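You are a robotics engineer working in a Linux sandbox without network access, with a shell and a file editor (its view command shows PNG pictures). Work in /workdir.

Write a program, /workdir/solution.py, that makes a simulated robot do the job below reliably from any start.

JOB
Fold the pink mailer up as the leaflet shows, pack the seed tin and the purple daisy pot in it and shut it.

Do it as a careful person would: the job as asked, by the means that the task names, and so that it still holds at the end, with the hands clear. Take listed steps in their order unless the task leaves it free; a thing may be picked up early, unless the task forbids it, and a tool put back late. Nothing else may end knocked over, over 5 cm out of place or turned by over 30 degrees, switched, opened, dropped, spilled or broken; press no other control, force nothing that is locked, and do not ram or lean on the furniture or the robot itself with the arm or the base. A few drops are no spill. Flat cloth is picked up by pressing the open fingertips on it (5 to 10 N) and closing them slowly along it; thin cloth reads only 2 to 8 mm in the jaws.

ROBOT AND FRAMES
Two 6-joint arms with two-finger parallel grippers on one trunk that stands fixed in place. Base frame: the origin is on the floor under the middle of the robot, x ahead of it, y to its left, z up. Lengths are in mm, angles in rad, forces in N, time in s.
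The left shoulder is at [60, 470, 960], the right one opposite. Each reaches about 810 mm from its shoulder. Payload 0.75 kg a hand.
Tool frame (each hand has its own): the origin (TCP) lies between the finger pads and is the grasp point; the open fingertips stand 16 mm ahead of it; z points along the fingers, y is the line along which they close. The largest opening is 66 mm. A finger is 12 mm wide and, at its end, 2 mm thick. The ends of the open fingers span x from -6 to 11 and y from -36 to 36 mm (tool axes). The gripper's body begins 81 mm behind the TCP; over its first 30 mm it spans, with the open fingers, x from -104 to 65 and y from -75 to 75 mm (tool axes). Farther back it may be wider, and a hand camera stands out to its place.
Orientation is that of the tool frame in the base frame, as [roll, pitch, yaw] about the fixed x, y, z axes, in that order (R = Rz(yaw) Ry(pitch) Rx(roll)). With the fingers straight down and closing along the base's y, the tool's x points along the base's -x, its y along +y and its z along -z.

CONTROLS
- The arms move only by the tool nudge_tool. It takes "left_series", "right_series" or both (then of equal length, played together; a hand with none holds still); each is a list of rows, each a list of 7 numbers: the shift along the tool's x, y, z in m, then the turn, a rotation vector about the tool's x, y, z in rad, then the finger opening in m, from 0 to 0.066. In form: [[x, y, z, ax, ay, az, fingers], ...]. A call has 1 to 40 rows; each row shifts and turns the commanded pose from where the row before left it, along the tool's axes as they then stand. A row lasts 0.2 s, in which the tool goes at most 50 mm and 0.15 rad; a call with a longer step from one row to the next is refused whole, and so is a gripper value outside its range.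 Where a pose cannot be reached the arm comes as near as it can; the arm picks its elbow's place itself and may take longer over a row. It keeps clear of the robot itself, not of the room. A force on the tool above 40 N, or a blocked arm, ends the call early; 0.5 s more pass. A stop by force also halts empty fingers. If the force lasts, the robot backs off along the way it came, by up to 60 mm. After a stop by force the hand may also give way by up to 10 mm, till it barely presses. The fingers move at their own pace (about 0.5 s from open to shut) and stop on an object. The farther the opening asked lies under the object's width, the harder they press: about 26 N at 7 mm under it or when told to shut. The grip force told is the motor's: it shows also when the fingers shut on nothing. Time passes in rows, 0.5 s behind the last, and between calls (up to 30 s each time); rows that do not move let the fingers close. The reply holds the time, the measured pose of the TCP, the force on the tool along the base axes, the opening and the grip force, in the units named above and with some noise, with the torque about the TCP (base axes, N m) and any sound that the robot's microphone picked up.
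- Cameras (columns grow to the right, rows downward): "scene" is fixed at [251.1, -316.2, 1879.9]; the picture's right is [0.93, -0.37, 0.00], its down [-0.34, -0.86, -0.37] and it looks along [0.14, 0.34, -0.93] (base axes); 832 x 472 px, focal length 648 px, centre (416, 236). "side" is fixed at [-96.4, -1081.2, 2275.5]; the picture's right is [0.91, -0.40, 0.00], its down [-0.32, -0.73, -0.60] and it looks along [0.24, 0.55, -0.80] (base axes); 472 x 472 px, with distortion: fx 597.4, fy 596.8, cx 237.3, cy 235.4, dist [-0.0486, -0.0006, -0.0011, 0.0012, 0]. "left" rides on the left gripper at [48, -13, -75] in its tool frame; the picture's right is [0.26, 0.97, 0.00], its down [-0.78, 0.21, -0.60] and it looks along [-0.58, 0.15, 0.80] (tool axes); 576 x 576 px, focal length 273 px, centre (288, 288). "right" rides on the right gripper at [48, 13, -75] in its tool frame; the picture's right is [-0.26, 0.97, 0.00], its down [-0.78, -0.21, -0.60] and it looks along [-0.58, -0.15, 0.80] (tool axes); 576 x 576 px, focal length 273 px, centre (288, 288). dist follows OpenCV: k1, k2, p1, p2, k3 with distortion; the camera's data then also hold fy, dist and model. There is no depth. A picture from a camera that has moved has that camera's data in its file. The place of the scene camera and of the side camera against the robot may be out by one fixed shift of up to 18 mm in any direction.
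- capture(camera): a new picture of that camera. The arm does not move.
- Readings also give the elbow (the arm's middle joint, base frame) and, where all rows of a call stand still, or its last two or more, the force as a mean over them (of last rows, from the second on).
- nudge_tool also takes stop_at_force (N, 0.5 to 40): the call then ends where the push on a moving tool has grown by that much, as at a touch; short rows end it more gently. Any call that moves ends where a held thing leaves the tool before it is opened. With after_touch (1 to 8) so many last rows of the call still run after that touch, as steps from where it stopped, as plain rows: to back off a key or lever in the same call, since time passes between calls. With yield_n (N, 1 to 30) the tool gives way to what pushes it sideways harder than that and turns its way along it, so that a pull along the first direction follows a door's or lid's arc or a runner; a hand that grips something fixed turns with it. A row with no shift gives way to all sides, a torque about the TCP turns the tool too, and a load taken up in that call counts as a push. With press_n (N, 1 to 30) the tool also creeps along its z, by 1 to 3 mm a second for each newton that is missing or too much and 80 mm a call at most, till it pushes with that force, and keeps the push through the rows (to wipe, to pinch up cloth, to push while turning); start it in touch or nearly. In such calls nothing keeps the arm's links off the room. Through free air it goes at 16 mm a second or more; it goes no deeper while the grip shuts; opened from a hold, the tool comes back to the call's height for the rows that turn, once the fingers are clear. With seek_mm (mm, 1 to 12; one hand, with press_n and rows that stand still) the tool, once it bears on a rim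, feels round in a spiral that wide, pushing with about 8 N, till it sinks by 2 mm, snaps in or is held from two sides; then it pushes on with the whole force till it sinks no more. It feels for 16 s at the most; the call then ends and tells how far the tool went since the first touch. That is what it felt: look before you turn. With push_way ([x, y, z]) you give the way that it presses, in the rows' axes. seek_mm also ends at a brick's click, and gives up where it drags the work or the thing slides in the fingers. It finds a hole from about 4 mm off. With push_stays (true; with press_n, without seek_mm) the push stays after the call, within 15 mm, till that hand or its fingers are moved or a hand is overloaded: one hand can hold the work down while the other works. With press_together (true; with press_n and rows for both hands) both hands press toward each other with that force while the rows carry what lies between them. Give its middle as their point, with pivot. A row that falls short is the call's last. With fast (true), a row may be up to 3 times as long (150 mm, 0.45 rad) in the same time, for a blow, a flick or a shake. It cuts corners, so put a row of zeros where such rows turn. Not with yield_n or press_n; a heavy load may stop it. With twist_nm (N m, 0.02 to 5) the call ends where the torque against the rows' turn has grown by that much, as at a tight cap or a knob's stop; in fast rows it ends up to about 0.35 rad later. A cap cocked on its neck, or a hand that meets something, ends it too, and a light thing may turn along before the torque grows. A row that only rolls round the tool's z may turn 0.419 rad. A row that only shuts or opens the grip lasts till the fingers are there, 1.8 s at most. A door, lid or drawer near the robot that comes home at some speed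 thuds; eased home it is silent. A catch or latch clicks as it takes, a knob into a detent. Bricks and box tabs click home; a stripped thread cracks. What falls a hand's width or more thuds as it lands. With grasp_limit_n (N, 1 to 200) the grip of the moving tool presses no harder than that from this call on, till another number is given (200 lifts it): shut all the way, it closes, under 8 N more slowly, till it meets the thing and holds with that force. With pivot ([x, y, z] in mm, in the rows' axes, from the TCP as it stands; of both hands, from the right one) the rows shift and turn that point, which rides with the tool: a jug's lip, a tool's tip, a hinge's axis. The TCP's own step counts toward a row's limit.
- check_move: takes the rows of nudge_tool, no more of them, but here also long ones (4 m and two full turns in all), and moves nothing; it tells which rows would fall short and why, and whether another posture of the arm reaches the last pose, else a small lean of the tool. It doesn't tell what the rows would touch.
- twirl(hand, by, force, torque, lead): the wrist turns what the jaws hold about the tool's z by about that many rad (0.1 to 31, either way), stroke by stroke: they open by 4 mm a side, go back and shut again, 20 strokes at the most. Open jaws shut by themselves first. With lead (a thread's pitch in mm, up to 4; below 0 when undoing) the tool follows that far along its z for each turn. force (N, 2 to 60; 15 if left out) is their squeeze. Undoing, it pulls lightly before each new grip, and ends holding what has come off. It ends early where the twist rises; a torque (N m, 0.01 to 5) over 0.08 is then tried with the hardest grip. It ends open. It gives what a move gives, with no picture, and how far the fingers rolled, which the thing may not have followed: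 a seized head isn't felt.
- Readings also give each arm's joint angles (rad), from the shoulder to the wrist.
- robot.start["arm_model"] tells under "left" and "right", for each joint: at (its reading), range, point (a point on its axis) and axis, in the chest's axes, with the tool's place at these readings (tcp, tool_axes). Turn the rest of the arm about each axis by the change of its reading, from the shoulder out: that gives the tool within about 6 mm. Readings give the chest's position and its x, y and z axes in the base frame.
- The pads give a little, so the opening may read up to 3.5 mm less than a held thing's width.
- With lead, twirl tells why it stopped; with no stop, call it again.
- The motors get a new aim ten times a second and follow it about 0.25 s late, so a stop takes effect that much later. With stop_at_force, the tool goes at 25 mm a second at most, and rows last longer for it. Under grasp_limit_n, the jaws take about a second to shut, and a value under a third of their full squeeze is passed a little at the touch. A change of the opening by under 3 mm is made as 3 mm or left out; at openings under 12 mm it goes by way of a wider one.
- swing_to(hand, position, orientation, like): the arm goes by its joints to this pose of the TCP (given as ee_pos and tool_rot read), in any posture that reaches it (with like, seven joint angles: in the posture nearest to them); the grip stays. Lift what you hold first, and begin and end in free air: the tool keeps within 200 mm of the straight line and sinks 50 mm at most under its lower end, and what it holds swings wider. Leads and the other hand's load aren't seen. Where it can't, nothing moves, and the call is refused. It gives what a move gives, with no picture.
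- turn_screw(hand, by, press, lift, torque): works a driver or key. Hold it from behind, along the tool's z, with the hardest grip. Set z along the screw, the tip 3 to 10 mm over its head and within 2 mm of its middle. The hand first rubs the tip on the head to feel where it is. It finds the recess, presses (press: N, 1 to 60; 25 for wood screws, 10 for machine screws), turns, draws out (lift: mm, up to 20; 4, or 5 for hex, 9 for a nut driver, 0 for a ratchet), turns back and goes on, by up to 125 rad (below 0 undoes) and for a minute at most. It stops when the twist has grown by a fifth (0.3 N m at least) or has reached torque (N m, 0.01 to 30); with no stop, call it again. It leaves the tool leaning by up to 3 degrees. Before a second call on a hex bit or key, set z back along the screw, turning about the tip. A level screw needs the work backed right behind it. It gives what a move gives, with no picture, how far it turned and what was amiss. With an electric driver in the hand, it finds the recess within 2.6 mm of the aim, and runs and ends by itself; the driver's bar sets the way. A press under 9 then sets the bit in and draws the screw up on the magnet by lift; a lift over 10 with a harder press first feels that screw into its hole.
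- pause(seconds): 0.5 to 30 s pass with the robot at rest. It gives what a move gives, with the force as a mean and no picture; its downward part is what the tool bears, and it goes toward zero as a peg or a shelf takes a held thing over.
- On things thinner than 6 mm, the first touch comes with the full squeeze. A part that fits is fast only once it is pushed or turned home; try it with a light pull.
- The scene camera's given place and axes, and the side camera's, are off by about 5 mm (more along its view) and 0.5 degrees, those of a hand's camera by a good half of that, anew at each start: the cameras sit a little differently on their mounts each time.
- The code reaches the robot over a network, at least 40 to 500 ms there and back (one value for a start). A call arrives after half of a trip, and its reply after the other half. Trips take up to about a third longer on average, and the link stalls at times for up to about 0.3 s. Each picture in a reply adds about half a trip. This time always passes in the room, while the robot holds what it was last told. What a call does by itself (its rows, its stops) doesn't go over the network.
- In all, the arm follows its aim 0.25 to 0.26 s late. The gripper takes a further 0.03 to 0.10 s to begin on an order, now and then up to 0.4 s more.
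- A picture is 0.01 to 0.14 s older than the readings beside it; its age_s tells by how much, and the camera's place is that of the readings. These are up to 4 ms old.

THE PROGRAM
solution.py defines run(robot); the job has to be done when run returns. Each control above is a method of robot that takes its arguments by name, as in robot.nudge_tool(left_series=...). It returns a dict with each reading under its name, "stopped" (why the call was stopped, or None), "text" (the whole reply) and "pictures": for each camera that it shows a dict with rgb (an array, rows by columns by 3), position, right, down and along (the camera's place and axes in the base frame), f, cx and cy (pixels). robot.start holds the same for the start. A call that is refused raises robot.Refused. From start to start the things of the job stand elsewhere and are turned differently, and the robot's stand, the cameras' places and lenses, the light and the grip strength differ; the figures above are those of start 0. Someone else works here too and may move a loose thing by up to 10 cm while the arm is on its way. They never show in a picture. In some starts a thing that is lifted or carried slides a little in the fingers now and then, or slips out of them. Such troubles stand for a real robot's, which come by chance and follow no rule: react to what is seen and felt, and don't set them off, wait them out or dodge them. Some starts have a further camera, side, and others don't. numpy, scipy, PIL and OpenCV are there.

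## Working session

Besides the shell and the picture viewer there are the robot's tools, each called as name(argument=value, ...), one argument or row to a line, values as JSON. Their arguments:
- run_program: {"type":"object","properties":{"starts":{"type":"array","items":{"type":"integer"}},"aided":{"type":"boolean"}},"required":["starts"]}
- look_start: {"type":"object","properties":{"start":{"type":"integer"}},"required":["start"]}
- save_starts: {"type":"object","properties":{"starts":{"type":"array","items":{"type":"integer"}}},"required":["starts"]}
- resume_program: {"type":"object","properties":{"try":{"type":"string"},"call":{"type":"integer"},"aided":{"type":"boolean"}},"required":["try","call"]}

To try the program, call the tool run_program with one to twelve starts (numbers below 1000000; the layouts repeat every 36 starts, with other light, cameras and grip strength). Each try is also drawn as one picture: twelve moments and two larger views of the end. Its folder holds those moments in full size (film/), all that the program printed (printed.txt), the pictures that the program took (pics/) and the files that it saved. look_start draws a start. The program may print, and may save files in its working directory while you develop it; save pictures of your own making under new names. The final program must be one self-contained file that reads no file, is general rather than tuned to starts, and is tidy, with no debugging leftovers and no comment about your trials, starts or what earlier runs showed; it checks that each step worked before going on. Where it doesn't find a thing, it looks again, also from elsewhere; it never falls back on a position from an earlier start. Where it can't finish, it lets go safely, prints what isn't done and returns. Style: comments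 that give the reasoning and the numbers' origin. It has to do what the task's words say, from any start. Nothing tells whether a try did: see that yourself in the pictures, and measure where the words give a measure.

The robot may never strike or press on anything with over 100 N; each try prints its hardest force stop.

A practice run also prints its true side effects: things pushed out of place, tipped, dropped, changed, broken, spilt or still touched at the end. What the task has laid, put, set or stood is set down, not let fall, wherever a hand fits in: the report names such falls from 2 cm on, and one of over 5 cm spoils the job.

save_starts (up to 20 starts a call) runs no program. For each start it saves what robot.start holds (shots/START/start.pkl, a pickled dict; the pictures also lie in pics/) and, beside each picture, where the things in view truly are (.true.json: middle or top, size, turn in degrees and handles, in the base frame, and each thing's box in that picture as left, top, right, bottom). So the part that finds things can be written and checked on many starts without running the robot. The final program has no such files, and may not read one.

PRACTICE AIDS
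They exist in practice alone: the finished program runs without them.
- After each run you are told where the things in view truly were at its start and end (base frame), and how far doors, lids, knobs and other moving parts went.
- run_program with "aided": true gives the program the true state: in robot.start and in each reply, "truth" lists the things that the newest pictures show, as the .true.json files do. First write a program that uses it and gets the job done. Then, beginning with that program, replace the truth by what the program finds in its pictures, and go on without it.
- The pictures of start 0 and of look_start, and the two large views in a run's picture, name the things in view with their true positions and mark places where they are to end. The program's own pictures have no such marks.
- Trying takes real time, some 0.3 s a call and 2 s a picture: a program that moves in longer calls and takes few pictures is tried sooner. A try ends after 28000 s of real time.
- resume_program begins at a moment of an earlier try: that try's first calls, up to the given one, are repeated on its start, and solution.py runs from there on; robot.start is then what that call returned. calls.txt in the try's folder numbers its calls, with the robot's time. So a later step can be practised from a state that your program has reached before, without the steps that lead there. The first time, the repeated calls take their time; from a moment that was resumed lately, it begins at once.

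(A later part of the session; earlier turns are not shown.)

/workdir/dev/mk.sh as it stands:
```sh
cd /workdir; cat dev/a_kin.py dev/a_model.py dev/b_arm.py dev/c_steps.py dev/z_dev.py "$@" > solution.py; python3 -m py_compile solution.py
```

```bash
cd /workdir; wc -l src/*.py; cat src/mk.sh; cat src/1_kin.py src/2_model.py
```

```text
  132 src/1_kin.py
   65 src/2_model.py
  350 src/3_arm.py
  296 src/4_see.py
  688 src/5_job.py
  147 src/dev.py
   49 src/fake.py
 1727 total
# sh src/mk.sh 'python settings'  -> dev solution ; sh src/mk.sh final -> clean solution
cd /workdir; cat src/1_kin.py src/2_model.py src/3_arm.py src/4_see.py src/5_job.py > solution.py
if [ "$1" != final ]; then cat src/dev.py >> solution.py; [ -f src/exp.py ] && cat src/exp.py >> solution.py; printf '%s\n' "$1" >> solution.py; fi
python3 -m py_compile solution.py
import re

import cv2
import numpy as np
from scipy.optimize import least_squares
from scipy.spatial.distance import cdist
from scipy.spatial.transform import Rotation

LEFT, RIGHT = 'left', 'right'
SIDE = {LEFT: 1, RIGHT: -1}
OTHER = {LEFT: RIGHT, RIGHT: LEFT}
TABLE = 740.0
UP = np.array([0, 0, 1.0])


def vec(*v):
    return np.array(v, float)


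def unit(v):
    return np.asarray(v, float) / np.linalg.norm(v)


def turn(v):
    """Rotation matrix of a rotation vector."""
    return cv2.Rodrigues(np.asarray(v, float))[0]


def turn_of(R):
    return Rotation.from_matrix(R).as_rotvec()


def yawed(a):
    return turn((0, 0, a))


def pointing(azimuth, dip, roll=0.0):
    """Tool axes for fingers that point along a compass direction, `dip` degrees
    below level. At roll 0 the jaws close level and the hand camera is underneath."""
    return yawed(np.radians(azimuth)) @ turn((0, np.radians(90 + dip), 0)) @ yawed(np.radians(roll))


def axes_of(z, y):
    """Tool axes for fingers that point along z and close as nearly as can be along y."""
    z = unit(z)
    y = unit(y - z * (y @ z))
    return np.column_stack([np.cross(y, z), y, z])


def cos(degrees):
    return np.cos(np.radians(degrees))


def sin(degrees):
    return np.sin(np.radians(degrees))


def sided(hand, u, v, z):
    """A point given for the left hand, mirrored if the hand is the right one."""
    return vec(u, v * SIDE[hand], z)


def sided_axes(hand, azimuth, dip, roll=0.0):
    return pointing(azimuth * SIDE[hand], dip, roll * SIDE[hand])


UPPER_ARM, FOREARM, HAND = vec(60, 0, 300), 300.0, 200.0
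JOINT_RANGE = np.array([[-3.054, 3.054], [-1.815, 1.221], [0.035, 3.106],
                        [-3.054, 3.054], [-1.832, 2.199], [-3.054, 3.054]])
WRIST_TO_TOOL = np.array([[0, 0, 1], [0, 1, 0], [-1, 0, 0.]])


def shoulder(hand):
    return vec(60, 470 * SIDE[hand], 960)


def chain(hand, q):
    """TCP, tool axes, and a point on and the direction of each joint's axis."""
    s = SIDE[hand]
    R1 = yawed(-s * q[0])
    R2 = R1 @ turn((0, q[1], 0))
    R3 = R2 @ turn((0, q[2] - np.pi / 2, 0))
    R4 = R3 @ turn((-s * q[3], 0, 0))
    R5 = R4 @ turn((0, q[4], 0))
    R = R5 @ turn((-s * q[5], 0, 0)) @ WRIST_TO_TOOL
    base = shoulder(hand)
    elbow = base + R2 @ UPPER_ARM
    wrist = elbow + FOREARM * R3[:, 0]
    points = np.array([base, base, elbow, wrist, wrist, wrist])
    axes = np.array([-s * R1[:, 2], R2[:, 1], R3[:, 1], -s * R4[:, 0], R5[:, 1], -s * R[:, 2]])
    return wrist + HAND * R[:, 2], R, points, axes


def forward(hand, q):
    return chain(hand, q)[:2]


def reach_to(hand, wrist):
    """The first three joints for this place of the wrist; None if it is too far."""
    d = wrist - shoulder(hand)
    far, upper = np.linalg.norm(d), np.linalg.norm(UPPER_ARM)
    if far > upper + FOREARM - 0.01:
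        return None
    bend = np.arctan2(UPPER_ARM[0], UPPER_ARM[2])
    return vec(-SIDE[hand] * np.arctan2(d[1], d[0]),
               np.pi / 2 - np.arctan2(d[2], np.hypot(d[0], d[1])) - bend
               - np.arccos((upper ** 2 + far ** 2 - FOREARM ** 2) / (2 * upper * far)),
               np.pi + bend - np.arccos((upper ** 2 + FOREARM ** 2 - far ** 2) / (2 * upper * FOREARM)))


def postures(hand, p, R):
    """Both wrist postures that put the TCP at this pose; none if it is too far."""
    s, q = SIDE[hand], reach_to(hand, p - HAND * R[:, 2])
    if q is None:
        return []
    M = (yawed(-s * q[0]) @ turn((0, q[1] + q[2] - np.pi / 2, 0))).T @ R @ WRIST_TO_TOOL.T
    a, b, c = np.arctan2(M[1, 0], -M[2, 0]), np.arccos(np.clip(M[0, 0], -1, 1)), np.arctan2(M[0, 1], M[0, 2])
    return [vec(*q, wrap(-s * (a + k)), b * sign, wrap(-s * (c + k))) for k, sign in ((0, 1), (np.pi, -1))]


def wrap(a):
    return (a + np.pi) % (2 * np.pi) - np.pi


def nearest_posture(hand, p, R, near):
    """The posture for this pose that the arm comes to from `near` without a jump."""
    options = [near + wrap(q - near) for q in postures(hand, p, R)]
    return min(options, key=lambda q: abs(q - near).sum()) if options else None


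def in_range(q, margin=0.0):
    return bool((q > JOINT_RANGE[:, 0] + margin).all() and (q < JOINT_RANGE[:, 1] - margin).all())


# ---------------------------------------------------------------- the mailer

CARD = 2.8


def mirrored(half):
    return half + [(u, -v) for u, v in half[::-1]]


def die_line():
    """Each panel of the flat blank: its parent, a point on its crease, the axis it folds
    up about and its outline. The mailer's frame has its origin on the table under the
    middle of the floor, u toward the lid, v to the left and z up."""
    panels = {
        'floor': (None, None, None, mirrored([(-54, 83.4), (54, 83.4)])),
        'front': ('floor', (-54, 0), (0, 1), mirrored([(-108.2, 0.1), (-111, 7), (-118.2, 10), (-118.2, 79.85), (-54, 79.85)])),
        'back': ('floor', (54, 0), (0, -1), mirrored([(54, 79.85), (119, 79.85)])),
        'lid': ('back', (119, 0), (0, -1), mirrored([(119, 72), (223.7, 72)])),
        'tuck': ('lid', (223.7, 0), (0, -1), mirrored([(223.7, 67.8), (261.4, 67.8), (271.4, 65.1), (279.2, 58.5), (283.1, 48.5)]))}
    ear = [(56.5, 79.85), (56.5, 124.5), (61, 130.2), (101.3, 130.2), (115.3, 105), (116.7, 79.85)]
    wing = [(121.5, 72), (123.4, 82.6), (126.8, 91.2), (134.7, 102.7), (146.8, 114.6), (165.9, 128.5), (197.8, 128.4), (217.8, 72)]
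    for side, s in SIDE.items():
        for name, parent, outline in (
                ('outer', 'floor', [(-55.6, 83.4), (-55.6, 148.2), (55.6, 148.2), (55.6, 83.4)]),
                ('top', side + ' outer', [(-51.6, 148.2), (-51.5, 155.1), (51.5, 155.1), (51.6, 148.2)]),
                ('inner', side + ' top', [(-51.5, 155.1), (-48.5, 218.9), (48.5, 218.9), (51.5, 155.1)]),
                ('front ear', 'front', [(-u, v) for u, v in ear]), ('back ear', 'back', ear), ('wing', 'lid', wing)):
            panels[f'{side} {name}'] = (parent, (0, s * outline[0][1]), (s, 0), [(u, s * v) for u, v in outline])
    return panels


PANELS = die_line()


def panel_poses(angles):
    """For each panel the turn and shift that take a flat point (u, v, height over the
    card's middle) to its place when the creases are folded by `angles` (degrees)."""
    poses = {'floor': (np.eye(3), vec(0, 0, CARD / 2))}
    for name, (parent, point, axis, _) in PANELS.items():
        if parent:
            R, t = poses[parent]
            Q, c = turn(np.radians(angles.get(name, 0)) * vec(*axis, 0)), vec(*point, 0)
            poses[name] = (R @ Q, R @ (c - Q @ c) + t)
    return poses


def on_panel(name, angles, u, v, height=0.0):
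    R, t = panel_poses(angles)[name]
    return R @ vec(u, v, height) + t


def panel_grid(outline, step):
    """Points spread over a panel and along its rim."""
    corners = np.array(outline, np.float32)
    (u0, v0), (u1, v1) = corners.min(0), corners.max(0)
    points = [p for p in np.mgrid[u0:u1:step, v0:v1:step].reshape(2, -1).T
              if cv2.pointPolygonTest(corners, (float(p[0]), float(p[1])), True) > step / 3]
    for a, b in zip(corners, np.roll(corners, -1, 0)):
        points += list(np.linspace(a, b, int(np.linalg.norm(b - a) / step) + 1, endpoint=False))
    return np.c_[np.array(points), np.zeros(len(points))]


COARSE = {name: panel_grid(panel[3], 22) for name, panel in PANELS.items()}
```

```bash
cd /workdir; cat src/3_arm.py
```

```text
# ---------------------------------------------------------------- moving the arms

# Points of the hand in tool axes. The fingertips end 16 mm ahead of the TCP and
# their middle is 2.5 mm off its x.
TIP = vec(2.5, 0, 15.5)
OPEN = 66.0
# Joint stiffness in N m/rad, from how far the command must lead to give a push.
STIFFNESS = vec(68, 330, 290, 30, 70, 20)
# The hand as balls (x, y, z, radius) in tool axes: fingers, rail, body and both cameras.
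HAND_BALLS = np.array([(2, y, z, r) for s in (-1, 1) for y, z, r in ((34 * s, 10, 7), (40 * s, -12, 15), (44 * s, -45, 26), (56 * s, -82, 26))]
                      + [(2, 0, 10, 7), (2, 0, -15, 18), (0, 0, -50, 30), (0, 0, -110, 48), (0, 0, -180, 48),
                         (42, 0, -82, 26), (-62, 0, -108, 32), (-103, 0, -108, 32)], float)
PLATFORM = (175.0, 840.0)       # the robot's own platform lies behind this x and below this z
LEAFLET = 590.0                 # the leaflet stands beyond this x and leans away


def arm_balls(hand, q):
    """Hand and forearm as balls in the base frame."""
    p, R, points, _ = chain(hand, q)
    return np.vstack([np.c_[HAND_BALLS[:, :3] @ R.T + p, HAND_BALLS[:, 3]],
                      np.c_[np.linspace(points[3], points[2], 6), np.full(6, 45)]])


class Trouble(Exception):
    """A step did not go as it should."""


def pad_tip(y, width=OPEN):
    """The inner edge of the fingertip on the tool's +y (1) or -y (-1) side."""
    return TIP + vec(0, y * width / 2, 0)


class Goal:
    """Where a point of the hand is to be. What is left out stays as it was."""

    def __init__(self, point=None, axes=None, tip=None, width=None, push=None):
        self.point, self.axes, self.tip, self.width, self.push = point, axes, tip, width, push


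def joint_lag(hand, q):
    """Middle and half width (rad) of the band by which each joint trails its command:
    gravity droops the shoulder and elbow, and friction grows with their load."""
    p, R, points, axes = chain(hand, q)
    weights = (((points[1] + points[2]) / 2, 7.8, 1), ((points[2] + points[3]) / 2, 6.9, 2),
               (points[3] + 90 * R[:, 2], 9.8, 5))
    load = np.zeros(6)
    for place, newtons, last in weights:
        arms = place - points[:last + 1]
        load[:last + 1] += newtons / 1000 * (arms[:, 0] * axes[:last + 1, 1] - arms[:, 1] * axes[:last + 1, 0])
    middle = -load * vec(0, 2.7, 2.0, 9, 9, 0)
    half = vec(2.4, 2.0, 2.0, 3.5, 4.0, 3.0) + abs(load) * vec(0, 1.7, 1.7, 0, 0, 0)
    return middle / 1000, half / 1000


class Arm:
    """One arm: what it reads, what it was told, and where it is meant to be."""

    def __init__(self, hand, reading):
        self.hand = hand
        self.offset = np.zeros(6)       # true joint angles less their readings
        self.trim = np.zeros((2, 6))    # lag beyond the model, going down and going up
        self.tip = TIP
        self.sure = False               # whether the commanded pose is known exactly
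        self.read(reading)
        self.width = float(np.clip(self.opening, 0, OPEN))
        self.start_from(self.measured)

    def read(self, reading):
        h = self.hand
        p = np.array(reading[h + '_ee_pos'], float)
        R = Rotation.from_euler('xyz', reading[h + '_tool_rot']).as_matrix()
        q = np.delete(np.array(reading[h + '_joint angles'], float), 2)
        for _ in range(2):              # the pose reading is steadier than the joint readings
            at, axes_now, points, axes = chain(h, q)
            J = np.hstack([np.cross(axes, at - points) / 200, axes])
            q = q + np.linalg.solve(J @ J.T + 1e-3 * np.eye(6), J @ np.r_[(p - at) / 200, turn_of(R @ axes_now.T)])
        self.measured, self.q = (p, R), q
        self.opening = reading[h + '_width']
        self.force = np.array(reading[h + '_contact_force'], float)

    def start_from(self, commanded):
        self.commanded = commanded
        self.q_told = nearest_posture(self.hand, *commanded, self.q)
        self.aim = self.q + self.offset
        self.way = np.zeros(6)
        self.push = np.zeros(3)

    def recalibrate(self, offset):
        self.aim, self.offset = self.aim + offset - self.offset, offset

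    def pose(self):
        return forward(self.hand, self.q + self.offset)

    def command_for(self, q, width, push):
        """The pose to command so that the true joints come to q, pushing with this force."""
        self.way = np.clip(self.way + (q - self.aim) / 0.0007, -1, 1)
        middle, half = joint_lag(self.hand, q)
        p, R, points, axes = chain(self.hand, q)
        torque = np.cross(axes, p + R @ self.tip - points) @ push / 1000
        up = (self.way + 1) / 2
        self.q_told = (q - self.offset + middle + half * self.way + torque / STIFFNESS
                       + up * self.trim[1] + (1 - up) * self.trim[0])
        if not in_range(self.q_told):
            raise Trouble(f'the {self.hand} arm cannot take that pose {q}')
        self.aim, self.width, self.push = q, width, push
        return (*forward(self.hand, self.q_told), width)

    def learn(self, q_before):
        """After a move through free air, a joint that moved shows its real lag."""
        middle, half = joint_lag(self.hand, self.q)
        for j in range(6):
            if abs(self.way[j]) == 1 and (self.q[j] - q_before[j]) * self.way[j] > 0.001:
                side = int(self.way[j] > 0)
                extra = self.q_told[j] - self.q[j] - middle[j] - half[j] * self.way[j]
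                self.trim[side, j] += 0.6 * (np.clip(extra, -0.012, 0.012) - self.trim[side, j])


class Arms:
    """Moves both hands in the mailer's frame: origin under the middle of its floor,
    u toward the lid, v to the left, z up from the table."""

    def __init__(self, robot):
        self.robot = robot
        self.arm = {h: Arm(h, robot.start) for h in SIDE}
        self.axes, self.origin = np.eye(3), vec(0, 0, TABLE)
        self.text = ''
        self.obstacles = lambda: np.zeros((0, 4))

    def take(self, reply):
        for arm in self.arm.values():
            arm.read(reply)
        self.text = reply['text']
        return reply

    def reframe(self, origin, axes):
        self.origin, self.axes = origin, axes

    def to_base(self, p, R):
        return self.origin + self.axes @ p, self.axes @ R

    def from_base(self, p, R):
        return self.axes.T @ (p - self.origin), self.axes.T @ R

    def pose(self, hand):
        return self.from_base(*self.arm[hand].pose())

    def aim(self, hand):
        return self.from_base(*forward(hand, self.arm[hand].aim))

    def tip(self, hand):
        p, R = self.pose(hand)
        return p + R @ self.arm[hand].tip

    def aimed_tip(self, hand):
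        p, R = self.aim(hand)
        return p + R @ self.arm[hand].tip

    def miss(self, hand):
        """How far the working point of the hand is from where it is meant to be."""
        return self.tip(hand) - self.aimed_tip(hand)

    def gap(self, hand, tip, axes):
        """How far the hand would be from all obstacles with its fingertips at this pose."""
        p, R = self.to_base(tip - axes @ TIP, axes)
        things = self.obstacles()
        return (cdist(HAND_BALLS[:, :3] @ R.T + p, things[:, :3]) - things[:, 3] - HAND_BALLS[:, 3:]).min()

    def clearance(self, hand):
        p, R = self.pose(hand)
        return min(self.gap(hand, p + R @ TIP, R), (p + R @ TIP)[2] - 20)

    def resync(self, hand):
        """Rows are steps from the commanded pose, which a stop resets to a pose that is only
        roughly known. Commanding the present pose outright makes it known again."""
        arm = self.arm[hand]
        if not arm.sure:
            p, R = arm.commanded
            try:
                self.take(self.robot.swing_to(hand=hand, position=p.tolist(), like=np.insert(arm.q, 2, 0).tolist(),
                                              orientation=Rotation.from_matrix(R).as_euler('xyz').tolist()))
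                arm.sure = True
            except self.robot.Refused:
                pass

    def stations(self, hand, goals):
        """TCP, axes, opening and push at the start and at each goal."""
        arm = self.arm[hand]
        out = [(*self.aim(hand), arm.width, self.axes.T @ arm.push)]
        for g in goals:
            p, R, width, push = out[-1]
            point = p + R @ (arm.tip if g.tip is None else g.tip) if g.point is None else vec(*g.point)
            arm.tip = arm.tip if g.tip is None else g.tip
            R = R if g.axes is None else g.axes
            out.append((point - R @ arm.tip, R, width if g.width is None else g.width,
                        push if g.push is None else vec(*g.push)))
        return out

    def move(self, goals, step=25.0, free=False, rest=0, **options):
        """Straight lines through the goals of one or both hands, `step` mm a row."""
        goals = {h: g if isinstance(g, list) else [g] for h, g in goals.items()}
        count = max(map(len, goals.values()))
        ways = {h: self.stations(h, g + [Goal()] * (count - len(g))) for h, g in goals.items()}
        tracks = {h: [] for h in ways}
        for i in range(count):
            n = 1
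            for way in ways.values():
                (p0, R0, _, f0), (p1, R1, _, f1) = way[i:i + 2]
                n = max(n, np.linalg.norm(p1 - p0) / step, np.linalg.norm(turn_of(R0.T @ R1)) / 0.1,
                        np.linalg.norm(f1 - f0) / 5)
            n = int(np.ceil(n - 1e-6))
            for h, way in ways.items():
                (p0, R0, w0, f0), (p1, R1, w1, f1) = way[i:i + 2]
                for t in np.arange(1, n + 1) / n:
                    near = tracks[h][-1][0] if tracks[h] else self.arm[h].aim
                    q = nearest_posture(h, *self.to_base(p0 + t * (p1 - p0), R0 @ turn(t * turn_of(R0.T @ R1))), near)
                    if q is None or not in_range(q - self.arm[h].offset, 0.015):
                        raise Trouble(f'the {h} arm cannot reach {p1} {q}')
                    tracks[h].append((q, w0 + t * (w1 - w0), self.axes @ (f0 + t * (f1 - f0))))
        return self.play(tracks, free, rest, **options)

    def posture_for(self, hand, goals):
        """Of the wrist's two postures for the first goal, the one from which all the goals
        are reached clear of the end stops; if both are, the nearer one."""
        arm, tip = self.arm[hand], self.arm[hand].tip
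        poses = [self.to_base(p, R) for p, R, _, _ in self.stations(hand, goals)[1:]]
        arm.tip = tip
        options = []
        for first in postures(hand, *poses[0]):
            q, room = first, 0.25
            for pose in poses:
                q = nearest_posture(hand, *pose, q)
                if q is None:
                    raise Trouble(f'the {hand} arm cannot reach {pose[0]}')
                room = min(room, (q - arm.offset - JOINT_RANGE[:, 0]).min(), (JOINT_RANGE[:, 1] - q + arm.offset).min())
            if room > 0.03:
                options.append((abs(first - arm.aim).sum() - 40 * room, first))
        if not options:
            raise Trouble(f'the {hand} arm cannot reach {poses[0][0]}')
        return min(options, key=lambda o: o[0])[1]

    def route(self, hand, end):
        """A clear way to these joint angles. The wrist goes in straight lines while its own
        joints turn evenly, which passes their straight posture without a whirl. Where the
        direct way is blocked, the wrist first draws back and comes in from a like place."""
        arm, s = self.arm[hand], SIDE[hand]
        other, things = arm_balls(OTHER[hand], self.arm[OTHER[hand]].aim), self.obstacles()

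        def gaps(q):
            balls = arm_balls(hand, q)
            X, radius = balls[:, :3], balls[:, 3]
            return vec((X[:, 2] - TABLE - radius).min(),
                       (np.maximum(X[:, 0] - PLATFORM[0], X[:, 2] - PLATFORM[1]) - radius).min(),
                       (LEAFLET + 0.2 * (X[:, 2] - TABLE) - X[:, 0] - radius).min(),
                       *[(cdist(X, o[:, :3]) - o[:, 3] - radius[:, None]).min() for o in (other, things)])

        wanted = np.minimum(vec(20, 10, 10, 25, 20), np.minimum(gaps(arm.aim), gaps(end)) - 2)

        def leg(a, b):
            count = int(max(np.linalg.norm(b[:3] - a[:3]) / 25, abs(b[3:] - a[3:]).max() / 0.13)) + 1
            track = []
            for k in range(1, count + 1):
                at = a + (b - a) * k / count
                q = reach_to(hand, at[:3])
                if q is None or not in_range(np.r_[q, at[3:]] - arm.offset, 0.02) or (gaps(np.r_[q, at[3:]]) < wanted).any():
                    return None
                track.append(np.r_[q, at[3:]])
            return track

        first, last = (np.r_[chain(hand, q)[2][3], q[3:]] for q in (arm.aim, end))
        detours = [vec(x, s * y, z, 0, 0, 0) for x, y, z in (
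            (0, 0, 0), (0, 0, 60), (0, 70, 30), (-60, 0, 60), (0, 0, 130), (-40, 90, 100), (-110, 30, 120),
            (0, 170, 60), (-40, 30, 220), (-90, 200, 180))]
        outs = [(first + d, leg(first, first + d)) for d in detours]
        ins = [(last + d, leg(last + d, last)) for d in detours]
        pairs = [(a, b) for a in outs for b in ins if a[1] and b[1]]
        for (a, out), (b, back) in sorted(pairs, key=lambda p: len(p[0][1]) + len(p[1][1]) + np.linalg.norm((p[0][0] - p[1][0])[:3]) / 25):
            across = leg(a, b)
            if across:
                return out + across + back
        raise Trouble(f'no clear way for the {hand} arm')

    def travel(self, hand, goal, then=()):
        """Through free air to a goal, arriving in a posture that suits the goals after it."""
        track = self.route(hand, self.posture_for(hand, [goal, *then]))
        width = self.stations(hand, [goal])[1][2]
        return self.play({hand: [(q, width, np.zeros(3)) for q in track]}, True)

    def play(self, tracks, free=False, rest=0, **options):
        """Sends the tracks as rows. A call also ends where a panel slips from between the
        jaws, which is harmless here: both arms then go on from where they stand."""
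        before = {h: self.arm[h].q for h in tracks}
        todo = [{h: self.arm[h].command_for(*s) for h, s in zip(tracks, stations)} for stations in zip(*tracks.values())]
        todo += todo[-1:] * rest
        slips = 0
        while todo:
            series, done = self.rows_for(todo)
            reply = self.take(self.robot.nudge_tool(**series, **options))
            if not reply['stopped'] and 'approached as far' not in reply['text']:
                todo = todo[done[-1] + 1:]
            elif 'left the tool' in (reply['stopped'] or '') and slips < 6:
                slips += 1
                row = re.search(r'row (\d+)', reply['stopped'])
                held = {h: (*arm.commanded, arm.width) for h, arm in self.arm.items()}
                todo = [{**held, **stage} for stage in todo[done[int(row[1]) - 1 if row else -1]:]]
                for h, arm in self.arm.items():
                    arm.commanded, arm.sure = todo[0][h][:2], False
                    self.resync(h)
                    if not arm.sure:
                        arm.commanded = arm.measured
            else:
                for arm in self.arm.values():
                    arm.start_from(arm.measured)
                    arm.sure = False
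                raise Trouble('a move ended early: ' + (reply['stopped'] or reply['text']))
        for h in tracks:
            if free and self.arm[h].sure:
                self.arm[h].learn(before[h])
        return reply

    def rows_for(self, stages):
        """The rows of one call, and the stage that each belongs to. A call has at most 40
        rows, and none may shift the tool by over 50 mm or turn it by over 0.15 rad."""
        series, done = {h + '_series': [] for h in stages[0]}, []
        for i, stage in enumerate(stages):
            steps = {}
            for h, (p, R, width) in stage.items():
                p0, R0 = self.arm[h].commanded
                steps[h] = (R0.T @ (p - p0) / 1000, turn_of(R0.T @ R), float(width) / 1000)
            n = int(max(max(np.linalg.norm(d) / 0.048, np.linalg.norm(a) / 0.145) for d, a, _ in steps.values())) + 1
            if len(done) + n > 40:
                break
            done += [i] * n
            for h, (d, a, width) in steps.items():
                series[h + '_series'] += [[*(d @ turn(a * k / n) / n).tolist(), *(a / n).tolist(), width] for k in range(n)]
                self.arm[h].commanded = stage[h][:2]
        return series, done

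    def settle(self, *hands, within=0.8):
        """Takes out what is left of the lag; only for hands in free air."""
        for _ in range(3):
            off = [h for h in hands if np.linalg.norm(self.miss(h)) > within]
            if not off:
                break
            for h in off:
                arm = self.arm[h]
                error = arm.aim - arm.q - arm.offset
                arm.way = np.where(abs(error) > 0.0008, np.sign(error), arm.way)
            self.move({h: Goal() for h in off}, free=True)
```

```bash
cd /workdir; cat src/4_see.py
```

```text
# ---------------------------------------------------------------- seeing

NAMES = list(PANELS)
CREASES = NAMES[1:]
TABLE_COLOUR = vec(118, 140, 163)
CAMERA_ON_HAND = vec(48, -13, -75)


def rim_points(step=4.0):
    """Points along the rim of every panel, the outward direction there, and the panel."""
    rows = []
    for i, name in enumerate(NAMES):
        a = np.array(PANELS[name][3], float)
        b = np.roll(a, -1, 0)
        way = np.sign((a[:, 0] * b[:, 1] - a[:, 1] * b[:, 0]).sum())
        for p, q in zip(a, b):
            count, d = max(1, int(np.linalg.norm(q - p) / step)), unit(q - p)
            rows += [(*(p + (q - p) * (k + 0.5) / count), 0, way * d[1], -way * d[0], 0, i) for k in range(count)]
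    rows = np.array(rows)
    return rows[:, :3], rows[:, 3:6], rows[:, 6].astype(int)


def panel_map():
    """Which panel lies at each half millimetre of the flat blank."""
    labels = np.full((1280, 1280), -1, np.int16)
    for i, name in enumerate(NAMES):
        cv2.fillPoly(labels, [np.round(np.array(PANELS[name][3]) * 16 + 5116).astype(np.int32)], i, shift=3)
    return labels


def hangs_on(name, crease):
    return name == crease or (name is not None and hangs_on(PANELS[name][0], crease))


RIM, RIM_OUT, RIM_PANEL = rim_points()
PANEL_MAP = panel_map()
HANGS_ON = np.array([[hangs_on(name, crease) for crease in CREASES] for name in NAMES])


class Shape:
    """The mailer in the base frame. Its state is x, y, heading and the creases' angles, in mm and degrees."""

    def __init__(self, state):
        self.state = state
        self.origin, self.axes = vec(*state[:2], TABLE), yawed(np.radians(state[2]))
        poses = panel_poses(dict(zip(CREASES, state[3:])))
        self.turns = self.axes @ np.array([poses[name][0] for name in NAMES])
        self.shifts = np.array([poses[name][1] for name in NAMES]) @ self.axes.T + self.origin

    def hit(self, place, rays):
        """The panel that each ray from this place meets first, or -1."""
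        start = np.einsum('pji,pj->pi', self.turns, place - self.shifts).astype(np.float32)[:, :, None]
        way = self.turns.transpose(0, 2, 1).astype(np.float32) @ rays.T.astype(np.float32)
        far = -start[:, 2] / (way[:, 2] + 1e-9)
        cell = np.clip(2 * (start[:, :2] + far[:, None] * way[:, :2]) + 640, 0, 1279).astype(np.int32)
        far[(far < 0) | (PANEL_MAP[cell[:, 1], cell[:, 0]] != np.arange(len(NAMES))[:, None])] = np.inf
        return np.where(far.min(0) < np.inf, far.argmin(0), -1)

    def rates(self, points, panels):
        """How points on these panels move with each number of the state."""
        pivots = np.array([self.turns[i] @ vec(*PANELS[name][1], 0) + self.shifts[i] for i, name in enumerate(NAMES) if i])
        axes = np.array([self.turns[i] @ vec(*PANELS[name][2], 0) for i, name in enumerate(NAMES) if i])
        folds = np.cross(axes, points[:, None] - pivots) * HANGS_ON[panels][:, :, None]
        turns = np.concatenate([np.cross(UP, points - self.origin)[:, None], folds], 1)
        return np.concatenate([np.tile(np.eye(3)[:2], (len(points), 1, 1)), np.radians(turns)], 1)


def sample(image, pixels):
    pixels = pixels.astype(np.float32)
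    return cv2.remap(image, pixels[..., 0], pixels[..., 1], cv2.INTER_LINEAR, borderValue=0)


class View:
    """A picture, with its camera's pose and how far that may be out (rad, mm)."""

    def __init__(self, picture, axes, place, slack):
        self.axes, self.place, self.slack = axes, place, slack
        self.f, self.centre = picture['f'], vec(picture['cx'], picture['cy']) - 0.5
        rgb = cv2.GaussianBlur(np.asarray(picture['rgb'], np.float32), (0, 0), 0.7)
        r, g, b = rgb.transpose(2, 0, 1)
        self.card = ((r - g > np.minimum(0.08 * r, 0.5 * (255 - g)) + 3) & (r > 70) & (g - b < 0.25 * (r - g))).astype(np.float32)
        bluish = rgb[(rgb[..., 2] > rgb[..., 0] + 15) & (rgb[..., 1] > 70)]
        self.rgb = rgb * (TABLE_COLOUR / np.median(bluish, 0) if len(bluish) > 2000 else np.ones(3)).astype(np.float32)
        r, g, b = self.rgb.transpose(2, 0, 1)
        self.table = ((b - r > 0.07 * b + 2) & (g > r) & (g > 40)).astype(np.float32)
        self.warmth = r - b

    def project(self, points):
        seen = (points - self.place) @ self.axes
        return self.centre + self.f * seen[..., :2] / np.maximum(seen[..., 2:], 1)

    def rays(self, pixels):
        return np.c_[(pixels - self.centre) / self.f, np.ones(len(pixels))] @ self.axes.T

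    def within(self, points, pixels):
        return ((points - self.place) @ self.axes[:, 2] > 30) & (pixels > 3).all(-1) & (pixels < vec(*self.card.shape[::-1]) - 4).all(-1)

    def edges(self, shape):
        """The panel rims that this camera should see: their points, panels, pixels and
        outward directions in the picture, and the panel seen beyond each (-1 for none)."""
        turns = shape.turns[RIM_PANEL]
        points = np.einsum('nij,nj->ni', turns, RIM) + shape.shifts[RIM_PANEL]
        out, face = np.einsum('nij,nj->ni', turns, RIM_OUT), turns[:, :, 2]
        middle = self.project(points)
        along = self.project(points + np.cross(face, out)) - middle
        across = along[:, ::-1] * (1, -1) / (np.linalg.norm(along, axis=1, keepdims=True) + 1e-9)
        across *= np.sign(((self.project(points + out) - middle) * across).sum(1, keepdims=True))
        points = points + 0.75 * face * np.sign(((self.project(points + face) - middle) * across).sum(1, keepdims=True))
        pixels = self.project(points)
        shown = self.within(points, pixels) & (shape.hit(self.place, self.rays(middle - 1.2 * across)) == RIM_PANEL)
        beyond = shape.hit(self.place, self.rays(pixels[shown] + 2.5 * across[shown]))
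        return points[shown], RIM_PANEL[shown], pixels[shown], across[shown], beyond

    def match(self, shape, reach):
        """Rim points that have a step from card to table within `reach` pixels, and where that is."""
        points, panels, pixels, across, beyond = self.edges(shape)
        if not len(points):
            return points, panels, pixels, across
        steps = np.arange(-reach - 3, reach + 3.1, 0.5)
        line = pixels[:, None] + across[:, None] * steps[:, None]
        warmth, steps = sample(self.warmth, line), steps[6:-6]
        rise = (warmth[:, 5:-7] - warmth[:, 7:-5]) * (sample(self.card, line)[:, :-12] > 0.5) * (sample(self.table, line)[:, 12:] > 0.5)
        best, rows = np.argmax(rise / (1 + (steps / reach) ** 2), 1), np.arange(len(rise))
        near = np.clip(best[:, None] + np.arange(-3, 4), 0, len(steps) - 1)
        weight = np.maximum(rise[rows[:, None], near], 0) ** 2 + 1e-6
        found = pixels + across * ((weight * steps[near]).sum(1) / weight.sum(1))[:, None]
        good = (beyond < 0) & (rise[rows, best] > 8)
        return points[good], panels[good], found[good], across[good]


def fit(views, state, spread, reaches):
    """Moves the mailer's state and the views' cameras till the rims lie on the pictures'
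    edges. `spread` tells how far each number of the state may be out. Returns the new
    state and the number of rim points that then fit to within a pixel."""
    spread = np.concatenate([spread] + [np.repeat(view.slack, 3) for view in views])
    moved, size, state = np.zeros(len(spread)), len(state), state.copy()
    for reach in reaches:
        shape, rows, misses = Shape(state), [], []
        for i, view in enumerate(views):
            points, panels, found, across = view.match(shape, reach)
            seen = (points - view.place) @ view.axes
            slope = view.f / seen[:, 2:] * np.c_[across, -(across * seen[:, :2]).sum(1) / seen[:, 2]] @ view.axes.T
            row = np.zeros((len(points), len(spread)))
            row[:, :size] = np.einsum('nkj,nj->nk', shape.rates(points, panels), slope)
            row[:, size + 6 * i:size + 6 * i + 6] = np.c_[np.cross(slope, points - view.place), -slope]
            rows.append(row * spread)
            misses.append(((view.project(points) - found) * across).sum(1))
        rows, misses, step = np.vstack(rows), np.concatenate(misses), np.zeros(len(spread))
        for scale in (reach / 2, reach / 4, reach / 6):
            weight = 1 / (1 + ((misses + rows @ step) / max(scale, 0.5)) ** 2) ** 2 / max(scale, 1)
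            step = -np.linalg.solve(rows.T @ (rows * weight[:, None]) + np.eye(len(spread)), rows.T @ (weight * misses) + moved)
        moved += step
        change = step * spread
        state += change[:size]
        for view, own in zip(views, change[size:].reshape(-1, 6)):
            view.axes, view.place = turn(own[:3]) @ view.axes, view.place + own[3:]
    return state, int((abs(misses + rows @ step) < 1).sum())


CELL = 4.0
MAP = np.mgrid[60:900:CELL, -520:620:CELL].transpose(1, 2, 0)


def from_above(view, image, height=0.0):
    """What a view shows of a level plane over the table, cell by cell."""
    points = np.dstack([MAP, np.full(MAP.shape[:2], TABLE + height)])
    pixels = view.project(points)
    return sample(image, np.where(view.within(points, pixels)[..., None], pixels, -9))


def search(views, state):
    """Where on the table, at any heading, the flat blank's outline covers most card and
    least table. Returns that state and the share of the outline that was seen as card."""
    evidence = sum(from_above(view, view.card - view.table) for view in views).clip(-1, 1)
    best = (-np.inf, state)
    for heading in range(-180, 180, 3):
        stencil = np.zeros((151, 151), np.float32)
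        for _, _, _, outline in PANELS.values():
            corners = np.array(outline) @ yawed(np.radians(heading))[:2, :2].T / CELL + 75
            cv2.fillPoly(stencil, [np.round(corners[:, ::-1] * 8).astype(np.int32)], 1, shift=3)
        score = cv2.filter2D(evidence, -1, stencil / stencil.sum(), borderType=cv2.BORDER_CONSTANT)
        if score.max() > best[0]:
            best = (score.max(), np.r_[MAP[np.unravel_index(score.argmax(), score.shape)], heading, state[3:]])
    return best[1], best[0]


def given_pose(picture):
    u, _, vt = np.linalg.svd(np.column_stack([picture['right'], picture['down'], picture['along']]))
    return u @ vt, np.array(picture['position'], float)


class Eyes:
    """The cameras, their calibration, and what they have shown of the mailer."""

    def __init__(self, robot, arms):
        self.robot, self.arms = robot, arms
        self.mount = {hand: np.zeros(6) for hand in SIDE}
        self.scene = None
        self.angles = dict.fromkeys(CREASES, 0.0)
        self.sightings = []

    def state(self):
        axes = self.arms.axes
        return vec(*self.arms.origin[:2], np.degrees(np.arctan2(axes[1, 0], axes[0, 0])), *self.angles.values())

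    def believe(self, state):
        self.arms.reframe(vec(*state[:2], TABLE), yawed(np.radians(state[2])))
        self.angles.update(zip(CREASES, state[3:]))

    def shoot(self, camera):
        return self.arms.take(self.robot.capture(camera=camera))['pictures'][camera]

    def camera_pose(self, hand, q, on_tool, offset, mount):
        p, R = forward(hand, q + offset)
        return R @ turn(mount[:3]) @ on_tool[0], p + R @ (on_tool[1] + mount[3:])

    def on_tool(self, hand, picture):
        (axes, place), (p, R) = given_pose(picture), self.arms.arm[hand].measured
        return R.T @ axes, R.T @ (place - p)

    def view(self, camera):
        picture = self.shoot(camera)
        if camera == 'scene':
            return View(picture, *(self.scene or given_pose(picture)), (0.0003, 0.3))
        arm = self.arms.arm[camera]
        return View(picture, *self.camera_pose(camera, arm.q, self.on_tool(camera, picture), arm.offset, self.mount[camera]), (0.004, 1.0))

    def sight(self, hand):
        """Finds the hand's camera against the flat blank, for the calibration."""
        picture, arm, state = self.shoot(hand), self.arms.arm[hand], self.state()
        on_tool = self.on_tool(hand, picture)
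        view = View(picture, *self.camera_pose(hand, arm.q, on_tool, arm.offset, self.mount[hand]), (0.1, 25))
        count = fit([view], state, np.zeros(len(state)), (50, 40, 30, 20, 12, 8, 5, 3, 2, 2))[1]
        if count >= 100:
            self.sightings.append((hand, arm.q, on_tool, self.arms.from_base(view.place, view.axes), view))
            self.calibrate()
        return count >= 100

    def calibrate(self):
        """The joints read some degrees off, the same all through a start. These offsets, the
        cameras' seats on the hands and the blank's place are what best explains all sightings."""
        state = self.state()
        spread = np.r_[30, 30, 3, np.tile(np.r_[0.02, 0.02, 0.02, 0.06, 0.06, 0.06, [0.005] * 3, [2.5] * 3], 2)]

        def misses(x):
            change, out = x * spread, [x]
            origin, axes = vec(*(state[:2] + change[:2]), TABLE), yawed(np.radians(state[2] + change[2]))
            for hand, q, on_tool, (place, seen), _ in self.sightings:
                own = change[3:15] if hand == LEFT else change[15:]
                R, c = self.camera_pose(hand, q, on_tool, own[:6], own[6:])
                error = axes @ seen @ R.T
                ahead = 90 * forward(hand, q)[1][:, 2]
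                out += [(origin + axes @ place + error @ ahead - c - ahead) / 0.7, turn_of(error) / 0.004]
            return np.concatenate(out)

        change = least_squares(misses, np.zeros(len(spread)), loss='soft_l1', f_scale=2).x * spread
        for hand, own in zip(SIDE, change[3:].reshape(2, 12)):
            self.arms.arm[hand].recalibrate(own[:6])
            self.mount[hand] = own[6:]
        state[:3] += change[:3]
        self.believe(state)

    def find_blank(self):
        """The scene camera alone places the blank better than the hands' do before their calibration."""
        flat = np.zeros(3 + len(CREASES))
        for cameras in (['scene'], list(SIDE)):
            views = [self.view(camera) for camera in cameras]
            state, share = search(views, flat)
            if share > 0.55:
                self.believe(state)
                self.overview = views[0]
                return True
        return False

    def finish_survey(self):
        """Sets the scene camera by the blank and maps how much bare table there is round each cell."""
        if min(sum(sighting[0] == hand for sighting in self.sightings) for hand in SIDE) < 3:
            raise Trouble('the hands had too few good views of the blank')
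        self.scene, state = None, self.state()
        scene = self.view('scene')
        scene.slack = (0.01, 12)
        before, after = (search([view], state)[0] for view in (self.overview, scene))
        if np.linalg.norm((after - before)[:3]) > 9:
            raise Trouble('the blank has been moved')
        fit([scene], state, 0 * state, (20, 14, 10, 6, 4, 3, 2, 2))
        self.scene = (scene.axes, scene.place)
        self.overview.axes, self.overview.place = self.scene
        views = [scene]
        for _, _, _, (place, axes), view in self.sightings:
            view.place, view.axes = self.arms.to_base(place, axes)
            views.append(view)
        self.table = np.max([from_above(view, view.table) for view in views], 0) > 0.5
        self.room = CELL * cv2.distanceTransform(cv2.morphologyEx(self.table.astype(np.uint8), cv2.MORPH_CLOSE, np.ones((3, 3))), cv2.DIST_L2, 5)
        self.views = views
```

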